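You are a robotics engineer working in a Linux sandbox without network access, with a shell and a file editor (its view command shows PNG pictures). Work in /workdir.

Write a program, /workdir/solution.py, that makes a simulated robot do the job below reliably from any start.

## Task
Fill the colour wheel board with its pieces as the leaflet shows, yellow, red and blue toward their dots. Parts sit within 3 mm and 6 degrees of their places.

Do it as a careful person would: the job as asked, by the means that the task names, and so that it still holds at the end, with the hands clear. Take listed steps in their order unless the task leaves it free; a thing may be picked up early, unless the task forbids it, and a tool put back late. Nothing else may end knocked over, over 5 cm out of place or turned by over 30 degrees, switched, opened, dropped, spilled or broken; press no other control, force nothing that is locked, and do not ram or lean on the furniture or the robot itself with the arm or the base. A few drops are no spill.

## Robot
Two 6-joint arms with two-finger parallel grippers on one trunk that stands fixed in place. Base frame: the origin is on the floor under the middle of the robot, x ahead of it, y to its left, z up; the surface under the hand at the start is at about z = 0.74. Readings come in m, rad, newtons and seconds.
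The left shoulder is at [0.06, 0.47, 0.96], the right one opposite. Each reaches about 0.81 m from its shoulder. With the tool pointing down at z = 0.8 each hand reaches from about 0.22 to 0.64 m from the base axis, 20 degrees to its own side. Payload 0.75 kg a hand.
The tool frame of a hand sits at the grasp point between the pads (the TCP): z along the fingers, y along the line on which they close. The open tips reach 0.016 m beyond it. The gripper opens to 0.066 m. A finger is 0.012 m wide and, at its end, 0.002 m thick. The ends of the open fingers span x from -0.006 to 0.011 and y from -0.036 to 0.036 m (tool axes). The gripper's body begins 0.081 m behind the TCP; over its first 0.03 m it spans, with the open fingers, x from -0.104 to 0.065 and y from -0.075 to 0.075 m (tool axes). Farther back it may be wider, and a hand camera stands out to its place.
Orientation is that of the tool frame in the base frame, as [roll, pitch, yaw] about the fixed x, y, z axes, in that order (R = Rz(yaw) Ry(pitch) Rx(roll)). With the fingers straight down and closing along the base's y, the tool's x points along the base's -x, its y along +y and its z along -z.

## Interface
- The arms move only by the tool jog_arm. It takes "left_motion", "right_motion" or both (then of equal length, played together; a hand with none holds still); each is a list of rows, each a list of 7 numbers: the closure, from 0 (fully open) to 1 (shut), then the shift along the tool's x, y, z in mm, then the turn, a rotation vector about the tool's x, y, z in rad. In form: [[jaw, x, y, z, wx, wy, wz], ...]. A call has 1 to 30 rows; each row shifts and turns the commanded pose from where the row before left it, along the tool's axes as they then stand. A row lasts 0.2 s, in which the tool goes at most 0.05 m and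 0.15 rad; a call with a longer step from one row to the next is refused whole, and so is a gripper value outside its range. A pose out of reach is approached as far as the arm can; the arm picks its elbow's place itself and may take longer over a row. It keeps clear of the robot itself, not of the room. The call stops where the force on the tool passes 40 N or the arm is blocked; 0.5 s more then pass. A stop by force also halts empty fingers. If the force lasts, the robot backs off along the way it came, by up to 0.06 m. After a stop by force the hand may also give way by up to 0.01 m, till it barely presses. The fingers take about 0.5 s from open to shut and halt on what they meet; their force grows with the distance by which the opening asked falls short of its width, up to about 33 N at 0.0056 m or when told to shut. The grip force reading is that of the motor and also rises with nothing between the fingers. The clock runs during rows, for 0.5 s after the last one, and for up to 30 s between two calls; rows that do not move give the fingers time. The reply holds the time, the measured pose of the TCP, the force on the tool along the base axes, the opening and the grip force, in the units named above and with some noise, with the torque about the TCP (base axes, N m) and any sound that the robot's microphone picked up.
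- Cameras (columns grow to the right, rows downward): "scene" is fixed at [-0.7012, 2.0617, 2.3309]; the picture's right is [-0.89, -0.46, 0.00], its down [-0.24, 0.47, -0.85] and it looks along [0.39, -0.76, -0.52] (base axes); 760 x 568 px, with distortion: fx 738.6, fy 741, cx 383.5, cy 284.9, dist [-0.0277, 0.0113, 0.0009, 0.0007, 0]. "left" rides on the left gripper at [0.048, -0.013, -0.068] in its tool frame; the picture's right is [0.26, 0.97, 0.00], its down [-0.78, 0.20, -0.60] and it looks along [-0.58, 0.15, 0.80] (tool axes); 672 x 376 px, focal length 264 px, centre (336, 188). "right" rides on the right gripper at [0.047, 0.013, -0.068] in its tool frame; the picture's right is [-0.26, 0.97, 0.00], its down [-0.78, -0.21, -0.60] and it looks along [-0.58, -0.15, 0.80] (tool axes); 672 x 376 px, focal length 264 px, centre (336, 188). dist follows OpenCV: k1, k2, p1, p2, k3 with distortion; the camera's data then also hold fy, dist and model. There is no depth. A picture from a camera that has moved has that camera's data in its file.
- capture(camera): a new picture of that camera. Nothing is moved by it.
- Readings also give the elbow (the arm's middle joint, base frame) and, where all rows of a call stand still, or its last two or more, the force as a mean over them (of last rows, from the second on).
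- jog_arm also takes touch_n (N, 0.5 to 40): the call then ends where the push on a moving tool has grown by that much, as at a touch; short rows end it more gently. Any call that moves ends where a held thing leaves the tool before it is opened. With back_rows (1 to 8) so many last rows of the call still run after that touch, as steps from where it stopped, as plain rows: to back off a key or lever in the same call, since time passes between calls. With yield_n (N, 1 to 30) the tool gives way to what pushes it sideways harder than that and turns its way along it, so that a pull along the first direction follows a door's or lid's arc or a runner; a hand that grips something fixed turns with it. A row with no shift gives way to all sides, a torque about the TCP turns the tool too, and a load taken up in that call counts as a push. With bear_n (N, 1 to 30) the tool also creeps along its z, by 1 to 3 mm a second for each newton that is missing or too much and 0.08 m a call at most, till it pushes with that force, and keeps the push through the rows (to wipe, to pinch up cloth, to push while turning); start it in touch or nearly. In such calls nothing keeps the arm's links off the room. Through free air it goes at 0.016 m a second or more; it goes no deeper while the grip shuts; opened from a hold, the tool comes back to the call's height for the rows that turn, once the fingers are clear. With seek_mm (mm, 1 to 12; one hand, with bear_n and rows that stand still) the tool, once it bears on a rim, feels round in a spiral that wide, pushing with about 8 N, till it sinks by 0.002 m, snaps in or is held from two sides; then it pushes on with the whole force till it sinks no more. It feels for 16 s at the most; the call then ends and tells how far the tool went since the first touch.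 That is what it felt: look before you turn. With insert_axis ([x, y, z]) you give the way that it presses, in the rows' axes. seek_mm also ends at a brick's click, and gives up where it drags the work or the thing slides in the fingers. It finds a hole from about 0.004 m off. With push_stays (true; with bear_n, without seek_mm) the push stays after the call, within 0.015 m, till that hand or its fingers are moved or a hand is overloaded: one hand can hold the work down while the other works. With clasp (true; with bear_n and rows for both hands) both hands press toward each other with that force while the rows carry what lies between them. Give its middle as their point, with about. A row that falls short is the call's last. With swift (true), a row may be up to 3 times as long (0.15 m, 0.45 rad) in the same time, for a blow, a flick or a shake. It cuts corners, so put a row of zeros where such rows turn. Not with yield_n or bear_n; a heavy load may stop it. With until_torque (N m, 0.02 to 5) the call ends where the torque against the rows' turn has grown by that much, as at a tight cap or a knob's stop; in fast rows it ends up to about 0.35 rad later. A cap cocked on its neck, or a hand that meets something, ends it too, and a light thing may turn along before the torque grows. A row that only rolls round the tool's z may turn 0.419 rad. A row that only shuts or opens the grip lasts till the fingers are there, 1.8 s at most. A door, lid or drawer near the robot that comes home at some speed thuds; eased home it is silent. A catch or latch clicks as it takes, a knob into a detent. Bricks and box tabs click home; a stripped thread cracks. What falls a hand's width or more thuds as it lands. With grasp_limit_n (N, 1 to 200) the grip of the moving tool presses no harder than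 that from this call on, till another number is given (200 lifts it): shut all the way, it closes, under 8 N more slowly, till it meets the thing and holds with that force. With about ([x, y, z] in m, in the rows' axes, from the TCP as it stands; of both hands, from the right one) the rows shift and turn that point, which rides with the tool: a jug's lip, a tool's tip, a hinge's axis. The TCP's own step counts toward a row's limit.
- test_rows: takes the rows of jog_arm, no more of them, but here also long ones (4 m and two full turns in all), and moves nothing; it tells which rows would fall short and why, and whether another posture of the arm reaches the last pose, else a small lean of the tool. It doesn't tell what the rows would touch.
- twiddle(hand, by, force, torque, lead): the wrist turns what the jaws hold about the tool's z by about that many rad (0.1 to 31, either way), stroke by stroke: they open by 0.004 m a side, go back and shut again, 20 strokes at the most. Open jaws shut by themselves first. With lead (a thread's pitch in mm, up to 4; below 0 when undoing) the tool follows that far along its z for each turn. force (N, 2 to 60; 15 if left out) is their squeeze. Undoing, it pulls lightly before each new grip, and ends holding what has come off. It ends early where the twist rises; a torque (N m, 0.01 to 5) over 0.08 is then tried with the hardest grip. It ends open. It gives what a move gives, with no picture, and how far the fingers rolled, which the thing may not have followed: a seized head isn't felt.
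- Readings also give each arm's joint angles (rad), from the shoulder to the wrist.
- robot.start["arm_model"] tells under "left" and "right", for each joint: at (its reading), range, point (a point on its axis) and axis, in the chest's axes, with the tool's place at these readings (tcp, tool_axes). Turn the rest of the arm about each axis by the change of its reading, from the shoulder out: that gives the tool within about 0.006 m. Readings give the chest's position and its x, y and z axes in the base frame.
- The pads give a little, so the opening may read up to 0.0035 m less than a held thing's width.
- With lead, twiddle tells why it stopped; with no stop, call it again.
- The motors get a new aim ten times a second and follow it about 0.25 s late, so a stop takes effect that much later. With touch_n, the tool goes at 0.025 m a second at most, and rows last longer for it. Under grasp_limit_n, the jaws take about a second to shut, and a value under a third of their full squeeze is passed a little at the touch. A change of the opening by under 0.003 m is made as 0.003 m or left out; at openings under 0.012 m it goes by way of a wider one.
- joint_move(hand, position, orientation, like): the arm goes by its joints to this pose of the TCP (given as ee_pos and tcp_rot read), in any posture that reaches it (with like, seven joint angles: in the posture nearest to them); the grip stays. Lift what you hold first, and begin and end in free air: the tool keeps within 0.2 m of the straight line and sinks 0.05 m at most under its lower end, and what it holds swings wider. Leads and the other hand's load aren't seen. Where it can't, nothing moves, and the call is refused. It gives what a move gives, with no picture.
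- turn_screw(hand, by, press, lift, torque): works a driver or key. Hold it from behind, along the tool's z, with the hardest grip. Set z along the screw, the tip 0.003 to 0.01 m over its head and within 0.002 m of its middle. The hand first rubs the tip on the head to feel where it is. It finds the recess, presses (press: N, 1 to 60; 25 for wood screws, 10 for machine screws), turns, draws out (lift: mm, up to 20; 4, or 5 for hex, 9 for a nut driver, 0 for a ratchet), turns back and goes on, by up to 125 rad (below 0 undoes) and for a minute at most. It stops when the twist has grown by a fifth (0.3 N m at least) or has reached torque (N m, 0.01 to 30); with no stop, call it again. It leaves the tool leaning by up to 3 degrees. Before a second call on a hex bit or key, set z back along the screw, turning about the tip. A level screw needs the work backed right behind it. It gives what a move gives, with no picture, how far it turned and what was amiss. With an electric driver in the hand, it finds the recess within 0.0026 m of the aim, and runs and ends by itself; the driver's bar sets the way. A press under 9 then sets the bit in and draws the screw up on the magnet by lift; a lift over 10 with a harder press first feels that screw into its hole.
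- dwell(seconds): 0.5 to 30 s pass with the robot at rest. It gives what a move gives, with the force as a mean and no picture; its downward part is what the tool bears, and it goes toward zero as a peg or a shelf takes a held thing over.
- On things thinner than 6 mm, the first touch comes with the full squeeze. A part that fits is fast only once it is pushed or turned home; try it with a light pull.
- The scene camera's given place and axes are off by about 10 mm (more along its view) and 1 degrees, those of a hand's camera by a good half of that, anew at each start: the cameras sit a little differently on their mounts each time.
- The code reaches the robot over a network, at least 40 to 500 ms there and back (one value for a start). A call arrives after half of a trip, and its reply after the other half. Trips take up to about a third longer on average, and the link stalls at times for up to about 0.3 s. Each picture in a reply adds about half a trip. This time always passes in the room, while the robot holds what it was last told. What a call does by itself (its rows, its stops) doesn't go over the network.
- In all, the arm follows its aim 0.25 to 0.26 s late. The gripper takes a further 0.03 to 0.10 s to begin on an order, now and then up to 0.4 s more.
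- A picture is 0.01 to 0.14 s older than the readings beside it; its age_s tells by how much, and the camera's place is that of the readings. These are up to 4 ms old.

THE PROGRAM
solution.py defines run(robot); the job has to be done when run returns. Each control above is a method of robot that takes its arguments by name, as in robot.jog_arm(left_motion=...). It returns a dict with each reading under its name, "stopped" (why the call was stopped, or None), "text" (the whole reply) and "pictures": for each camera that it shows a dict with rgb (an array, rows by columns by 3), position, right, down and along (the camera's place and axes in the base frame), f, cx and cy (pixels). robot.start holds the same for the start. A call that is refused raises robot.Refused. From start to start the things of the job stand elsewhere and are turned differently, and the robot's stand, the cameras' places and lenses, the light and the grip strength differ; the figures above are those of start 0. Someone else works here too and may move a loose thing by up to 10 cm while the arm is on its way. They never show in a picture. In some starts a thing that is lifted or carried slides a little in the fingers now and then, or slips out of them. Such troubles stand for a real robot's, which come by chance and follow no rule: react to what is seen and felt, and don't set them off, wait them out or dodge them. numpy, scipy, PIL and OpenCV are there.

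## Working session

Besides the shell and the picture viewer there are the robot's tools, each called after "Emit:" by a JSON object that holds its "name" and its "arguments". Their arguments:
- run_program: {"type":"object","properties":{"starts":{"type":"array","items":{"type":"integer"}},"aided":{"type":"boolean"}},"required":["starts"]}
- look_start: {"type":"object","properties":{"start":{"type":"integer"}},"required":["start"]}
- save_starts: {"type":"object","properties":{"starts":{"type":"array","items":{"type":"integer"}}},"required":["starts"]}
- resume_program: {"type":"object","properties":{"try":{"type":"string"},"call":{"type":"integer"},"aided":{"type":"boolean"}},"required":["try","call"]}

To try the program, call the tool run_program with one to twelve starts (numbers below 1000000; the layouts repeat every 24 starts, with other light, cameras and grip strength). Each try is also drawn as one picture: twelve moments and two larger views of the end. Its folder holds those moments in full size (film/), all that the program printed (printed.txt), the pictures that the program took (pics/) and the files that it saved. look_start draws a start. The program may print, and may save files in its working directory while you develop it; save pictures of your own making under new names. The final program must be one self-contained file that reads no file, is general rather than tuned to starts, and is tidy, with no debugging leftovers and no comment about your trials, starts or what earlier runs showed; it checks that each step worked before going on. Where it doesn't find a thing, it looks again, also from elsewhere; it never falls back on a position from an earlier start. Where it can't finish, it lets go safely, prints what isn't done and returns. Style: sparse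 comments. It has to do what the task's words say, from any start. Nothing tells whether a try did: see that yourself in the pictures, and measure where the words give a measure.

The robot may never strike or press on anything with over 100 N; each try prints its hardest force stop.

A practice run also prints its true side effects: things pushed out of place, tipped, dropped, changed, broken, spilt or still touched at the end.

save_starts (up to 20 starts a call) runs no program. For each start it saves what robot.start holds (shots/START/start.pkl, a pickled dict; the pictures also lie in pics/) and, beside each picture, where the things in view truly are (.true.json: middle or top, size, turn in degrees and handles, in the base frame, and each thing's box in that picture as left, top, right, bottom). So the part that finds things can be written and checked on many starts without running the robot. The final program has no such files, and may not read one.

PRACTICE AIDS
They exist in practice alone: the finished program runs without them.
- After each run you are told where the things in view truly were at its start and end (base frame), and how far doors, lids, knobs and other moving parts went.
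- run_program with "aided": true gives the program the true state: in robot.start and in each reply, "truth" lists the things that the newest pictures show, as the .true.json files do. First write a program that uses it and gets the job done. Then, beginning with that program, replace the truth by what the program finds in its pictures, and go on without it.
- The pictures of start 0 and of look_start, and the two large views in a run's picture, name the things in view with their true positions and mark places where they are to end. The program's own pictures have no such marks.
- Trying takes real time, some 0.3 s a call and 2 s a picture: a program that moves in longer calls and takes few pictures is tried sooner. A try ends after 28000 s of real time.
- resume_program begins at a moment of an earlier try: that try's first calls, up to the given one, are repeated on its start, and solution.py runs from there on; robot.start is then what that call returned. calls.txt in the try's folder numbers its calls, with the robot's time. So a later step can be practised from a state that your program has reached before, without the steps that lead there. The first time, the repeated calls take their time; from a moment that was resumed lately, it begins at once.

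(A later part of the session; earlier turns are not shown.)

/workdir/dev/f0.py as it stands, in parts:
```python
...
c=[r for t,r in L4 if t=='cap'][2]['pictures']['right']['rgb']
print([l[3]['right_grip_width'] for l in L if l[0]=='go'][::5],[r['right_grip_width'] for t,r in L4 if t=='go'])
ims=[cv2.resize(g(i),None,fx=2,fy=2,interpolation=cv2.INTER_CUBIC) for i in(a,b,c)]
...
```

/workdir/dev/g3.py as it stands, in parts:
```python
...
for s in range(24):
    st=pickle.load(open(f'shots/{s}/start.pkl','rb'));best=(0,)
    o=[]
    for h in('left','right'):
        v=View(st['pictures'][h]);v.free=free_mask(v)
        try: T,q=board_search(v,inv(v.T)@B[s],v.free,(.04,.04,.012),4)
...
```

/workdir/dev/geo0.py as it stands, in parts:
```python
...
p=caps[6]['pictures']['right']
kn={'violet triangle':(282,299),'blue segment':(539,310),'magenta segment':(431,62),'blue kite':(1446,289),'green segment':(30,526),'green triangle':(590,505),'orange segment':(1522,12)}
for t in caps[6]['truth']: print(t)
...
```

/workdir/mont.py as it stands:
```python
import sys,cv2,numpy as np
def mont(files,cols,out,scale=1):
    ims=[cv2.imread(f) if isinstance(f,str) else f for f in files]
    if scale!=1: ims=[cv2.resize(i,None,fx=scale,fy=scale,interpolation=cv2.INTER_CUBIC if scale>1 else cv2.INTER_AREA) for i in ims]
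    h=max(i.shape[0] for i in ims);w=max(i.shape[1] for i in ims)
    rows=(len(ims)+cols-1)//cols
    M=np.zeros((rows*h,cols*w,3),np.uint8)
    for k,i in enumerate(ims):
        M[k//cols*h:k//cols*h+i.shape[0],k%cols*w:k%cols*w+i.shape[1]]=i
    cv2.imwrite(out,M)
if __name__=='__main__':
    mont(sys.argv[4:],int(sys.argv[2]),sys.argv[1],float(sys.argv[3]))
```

View /workdir/v/a.png

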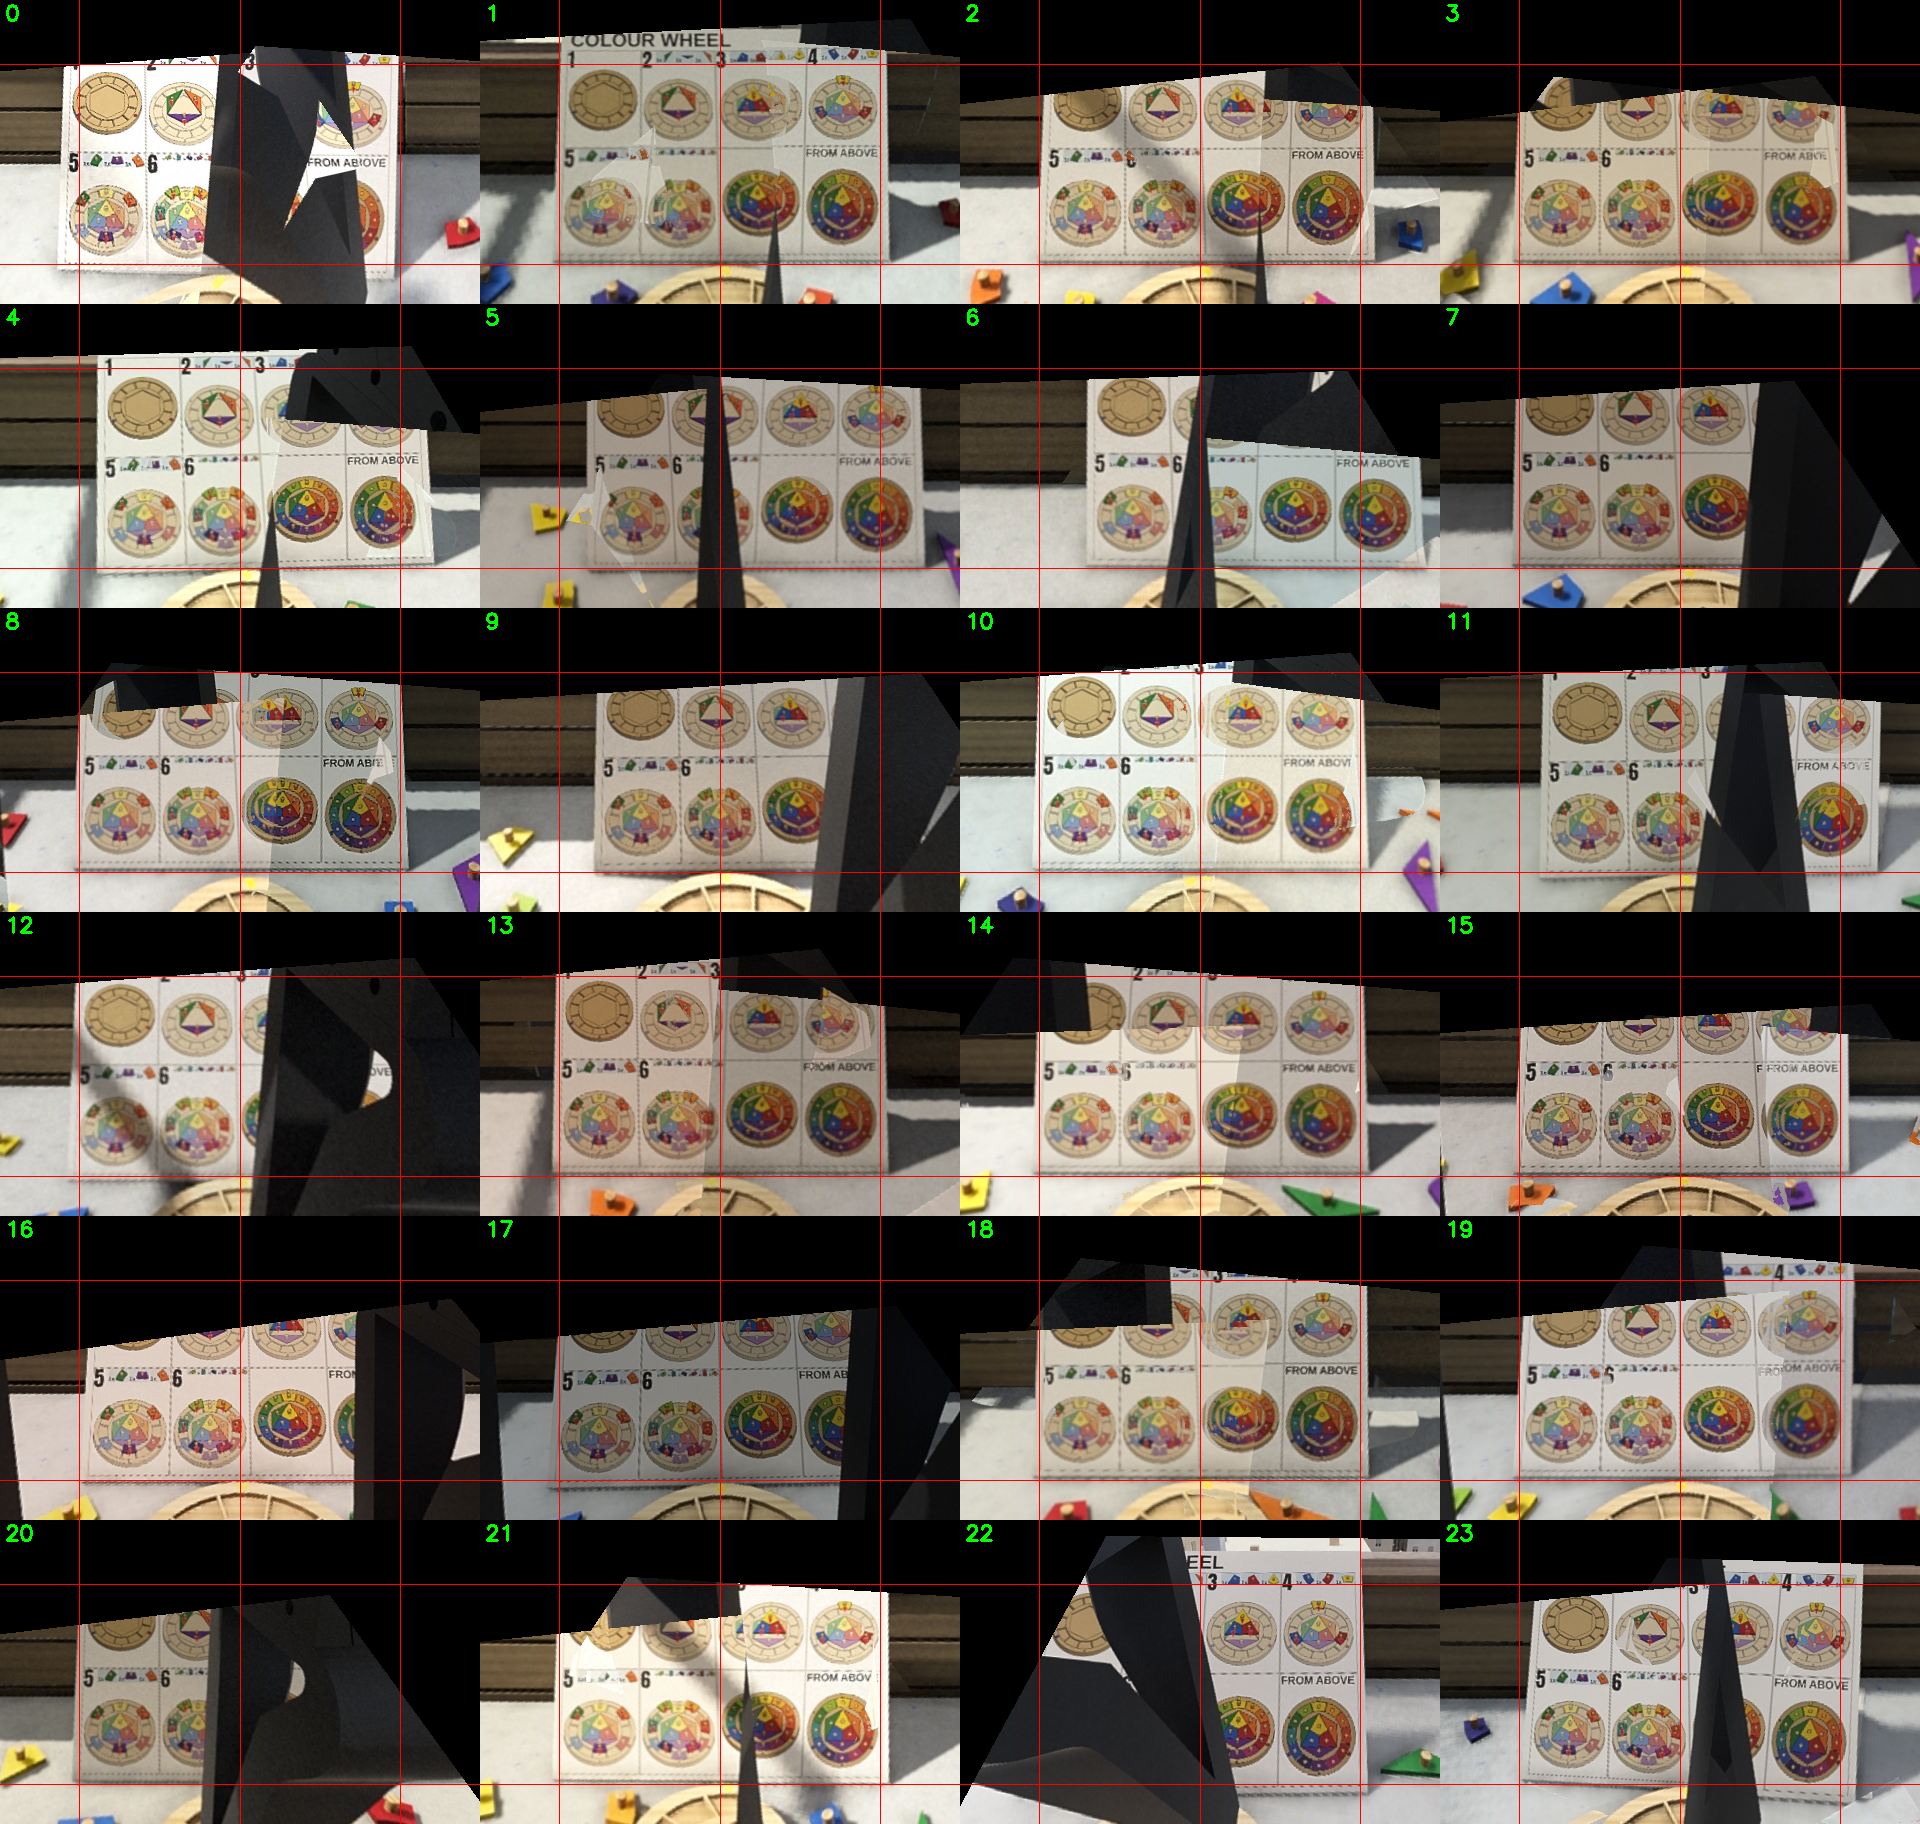

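```bash
mkdir -p /workdir/src; cd /workdir; cat > src/a_geom.py <<'E'
"""Fill the colour wheel board with its 18 pieces, in the leaflet's order."""
import itertools

import cv2
import numpy as np
from scipy.optimize import linear_sum_assignment
from scipy.spatial.transform import Rotation

MM = 1e-3
DEG = np.pi / 180
UP = np.array([0., 0., 1.])

# The board's frame lies in its top face, x toward the yellow dot.
TABLE_Z = 0.74
BOARD_H = 21.5 * MM
POCKET = 6 * MM
RIM_R, RING_OUT, RING_IN, WALL, HEXAGON_R, DOT_R = np.array([126.3, 110.2, 78.5, 1.6, 72.1, 119]) * MM

# A piece's frame lies in its top face, z along the knob, x away from the board's middle.
THICK, KNOB_R, KNOB_H = 9 * MM, 6 * MM, 16 * MM
OUTLINE = {
    'segment': np.array([(15.38, 9.5), (12.39, 26.55), (-17.58, 18.61), (-15.78, 6.29),
                         (-15.78, -6.29), (-17.58, -18.61), (12.39, -26.55), (15.38, -9.5)]) * MM,
    'kite': np.array([(43, 0), (-9.5, 30.3), (-27, 0), (-9.5, -30.3)]) * MM,
    'triangle': np.array([(23.2, 0), (-11.7, 60.5), (-11.7, -60.5)]) * MM}
SEAT_R = {'segment': 94 * MM, 'kite': 27.6 * MM, 'triangle': 48.3 * MM}

# Clockwise from the yellow dot, 30 degrees apart, with the hue of each paint.
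HUE = {'yellow': 55, 'amber': 38, 'orange': 22, 'vermilion': 10, 'red': -2, 'magenta': -35,
       'violet': -85, 'indigo': -115, 'blue': -140, 'turquoise': -175, 'green': 135, 'lime': 78}
ORDER = ([(c, 'triangle') for c in ('green', 'violet', 'orange')]
         + [(c, 'kite') for c in ('blue', 'red', 'yellow')]
         + [(c, 'segment') for c in ('blue', 'red', 'yellow', 'green', 'violet', 'orange',
                                     'lime', 'turquoise', 'indigo', 'magenta', 'vermilion', 'amber')])


def turn(v):
    return Rotation.from_rotvec(np.asarray(v, float)).as_matrix()


def frame(rot=np.eye(3), pos=(0, 0, 0)):
    rot, pos = np.asarray(rot), np.asarray(pos)
    out = np.zeros(np.broadcast_shapes(rot.shape[:-2], pos.shape[:-1]) + (4, 4))
    out[..., :3, :3], out[..., :3, 3], out[..., 3, 3] = rot, pos, 1
    return out


def shift(x, y, z):
    return frame(pos=(x, y, z))


def flat(pos, yaw):
    return frame(turn(np.multiply.outer(yaw, UP)), pos)


def inv(t):
    rot = np.swapaxes(t[..., :3, :3], -1, -2)
    return frame(rot, -(rot @ t[..., :3, 3:])[..., 0])


def apply(t, points):
    return points @ np.swapaxes(t[..., :3, :3], -1, -2) + t[..., None, :3, 3]


def twist(x):
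    return frame(turn(x[3:]), x[:3])


def untwist(t):
    return np.concatenate([t[..., :3, 3], Rotation.from_matrix(t[..., :3, :3]).as_rotvec()], -1)


def yaw_of(t):
    return np.arctan2(t[1, 0] - t[0, 1], t[0, 0] + t[1, 1])


def lean_of(t):
    return np.arccos(np.clip(t[..., 2, 2], -1, 1))


def wrap(angle):
    return (angle + np.pi) % (2 * np.pi) - np.pi


def lift(xy, z=0.):
    xy = np.asarray(xy, float)
    return np.concatenate([xy, np.full(xy.shape[:-1] + (1,), z)], -1)


def circle(angles):
    return np.stack([np.cos(angles), np.sin(angles)], -1)


def grid(*axes):
    return np.stack(np.meshgrid(*axes, indexing='ij'), -1).reshape(-1, len(axes))


def span(half, step):
    n = int(round(half / step))
    return np.arange(-n, n + 1) * step


def seat(name):
    """Pose of a piece in its pocket, in the board's frame."""
    colour, kind = name
    angle = -30 * DEG * list(HUE).index(colour)
    return flat(lift(SEAT_R[kind] * circle(angle), THICK - POCKET), angle)
E
cat > dev/t1.py <<'E'
import sys;sys.path.insert(0,'src');sys.path.insert(0,'.')
from a_geom import *; import pickle
from mont import mont
np.set_printoptions(suppress=True,linewidth=200,precision=2)
CAMERA={h:frame(Rotation.from_matrix([[-.256*s,-.7755,-.577],[.9667,-.2055*s,-.1527*s],[0,-.5969,.8023]]).as_matrix(),[.0475,.013*s,-.068]) for h,s in(('left',-1),('right',1))}
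def finger_edges(width):
    P=[];D=[];N=[]
    for s in(-1,1):
        m=lambda p:np.array([p[0],s*(width/MM/2+p[1]),p[2]])*MM
        for a,b,n,out in((m((7.3,1.8,16.5)),m((14.7,17.3,-19.5)),20,(1,s,.5)),(m((7.3,0,16.5)),m((-2.7,0,16.5)),8,(0,0,1)),(m((-2.7,0,16.5)),m((-15.1,3.4,-19.5)),20,(-1,-s,0))):
            P.append(a+(b-a)*np.linspace(.08,.92,n)[:,None]);D+=[b-a]*n;N+=[out]*n
    return np.vstack(P),np.array(D),np.array(N,float)
PARTS=[[(7.3,0,16.5),(-2.7,0,16.5),(7.3,1.8,16.5),(-2.7,1.8,16.5),(18.5,25.5,-38),(18.5,5,-38),(-21.5,5,-38),(-21.5,25.5,-38)],
       [(x,y,z) for x,z in((18,-35),(26,-41),(29,-48),(29,-60),(-30,-60),(-22,-35)) for y in(4,27)]]
ims=[]
for s in (0,1,2,3,4,12,22,5):
  st=pickle.load(open(f'shots/{s}/start.pkl','rb'))
  for h in('left','right'):
    pic=st['pictures'][h];im=cv2.GaussianBlur(pic['rgb'].astype(np.float32),(0,0),.6);f=pic['f'];c=np.array([pic['cx']-.5,pic['cy']-.5])
    px=lambda X:X[...,:2]/np.maximum(X[...,2:],4e-3)*f+c
    w=st[h+'_grip_width'];P,D,N=finger_edges(w);T=inv(CAMERA[h]);X=apply(T,P);uv=px(X);t=px(X+1e-3*D@T[:3,:3].T)-uv;n=np.c_[t[:,1],-t[:,0]];n/=np.linalg.norm(n,axis=1)[:,None]
    n*=np.sign(((px(X+1e-4*N@T[:3,:3].T)-uv)*n).sum(1))[:,None]
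    dark=np.clip((150-im.max(2))/60,0,1).astype(np.float32)
    g=grid(*[span(.018,.001)]*3).astype(np.float32);q=px(X[::2][None].astype(np.float32)+g[:,None]).astype(np.float32);nn=n[::2].astype(np.float32)
    sm=cv2.GaussianBlur(dark,(0,0),1)
    def at(u): 
        u=np.round(u).astype(int);return sm[np.clip(u[...,1],0,375),np.clip(u[...,0],0,671)]
    sc=(at(q-3*nn)-at(q+3*nn)).mean(1);k=sc.argmax();T=shift(*g[k])@T
    print(s,h,sc[k].round(2),(inv(T)-CAMERA[h])[:3,3]*1000)
    o=pic['rgb'][...,::-1].copy();o=(255*(o/255)**.6).astype(np.uint8)
    for sg in(-1,1):
        for p in PARTS:
            p=np.array(p)*MM;p[:,1]=sg*(p[:,1]+w/2);cv2.polylines(o,[cv2.convexHull(np.int32(px(apply(T,p))))],True,(0,0,255))
    ims.append(o)
mont(ims,3,'v/a.png')
E
python3 dev/t1.py
```

```text
0 left 0.97 [-4.32  3.21  0.02]
0 right 0.93 [-5.49  6.82  9.81]
1 left 0.88 [-5.13 -0.71  6.42]
1 right 0.87 [-6.59  4.46 -6.38]
2 left 0.81 [-3.69  4.08 -2.18]
2 right 0.82 [ 0.08 -1.01  3.6 ]
3 left 0.85 [ 2.51 -0.66 -1.81]
3 right 0.9 [-2.21  7.69  8.6 ]
4 left 0.94 [-3.51 -2.17 -9.59]
4 right 0.9 [-5.59  7.83  1.21]
12 left 0.97 [ 7.19 -3.97 -9.03]
12 right 0.88 [-2.26  1.47 -2.59]
22 left 0.94 [11.83 -2.1  -6.05]
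22 right 0.81 [-3.68 -0.97 -1.59]
5 left 0.75 [-5.93  2.6   0.22]
5 right 0.79 [-8.18 -4.24  2.03]
```

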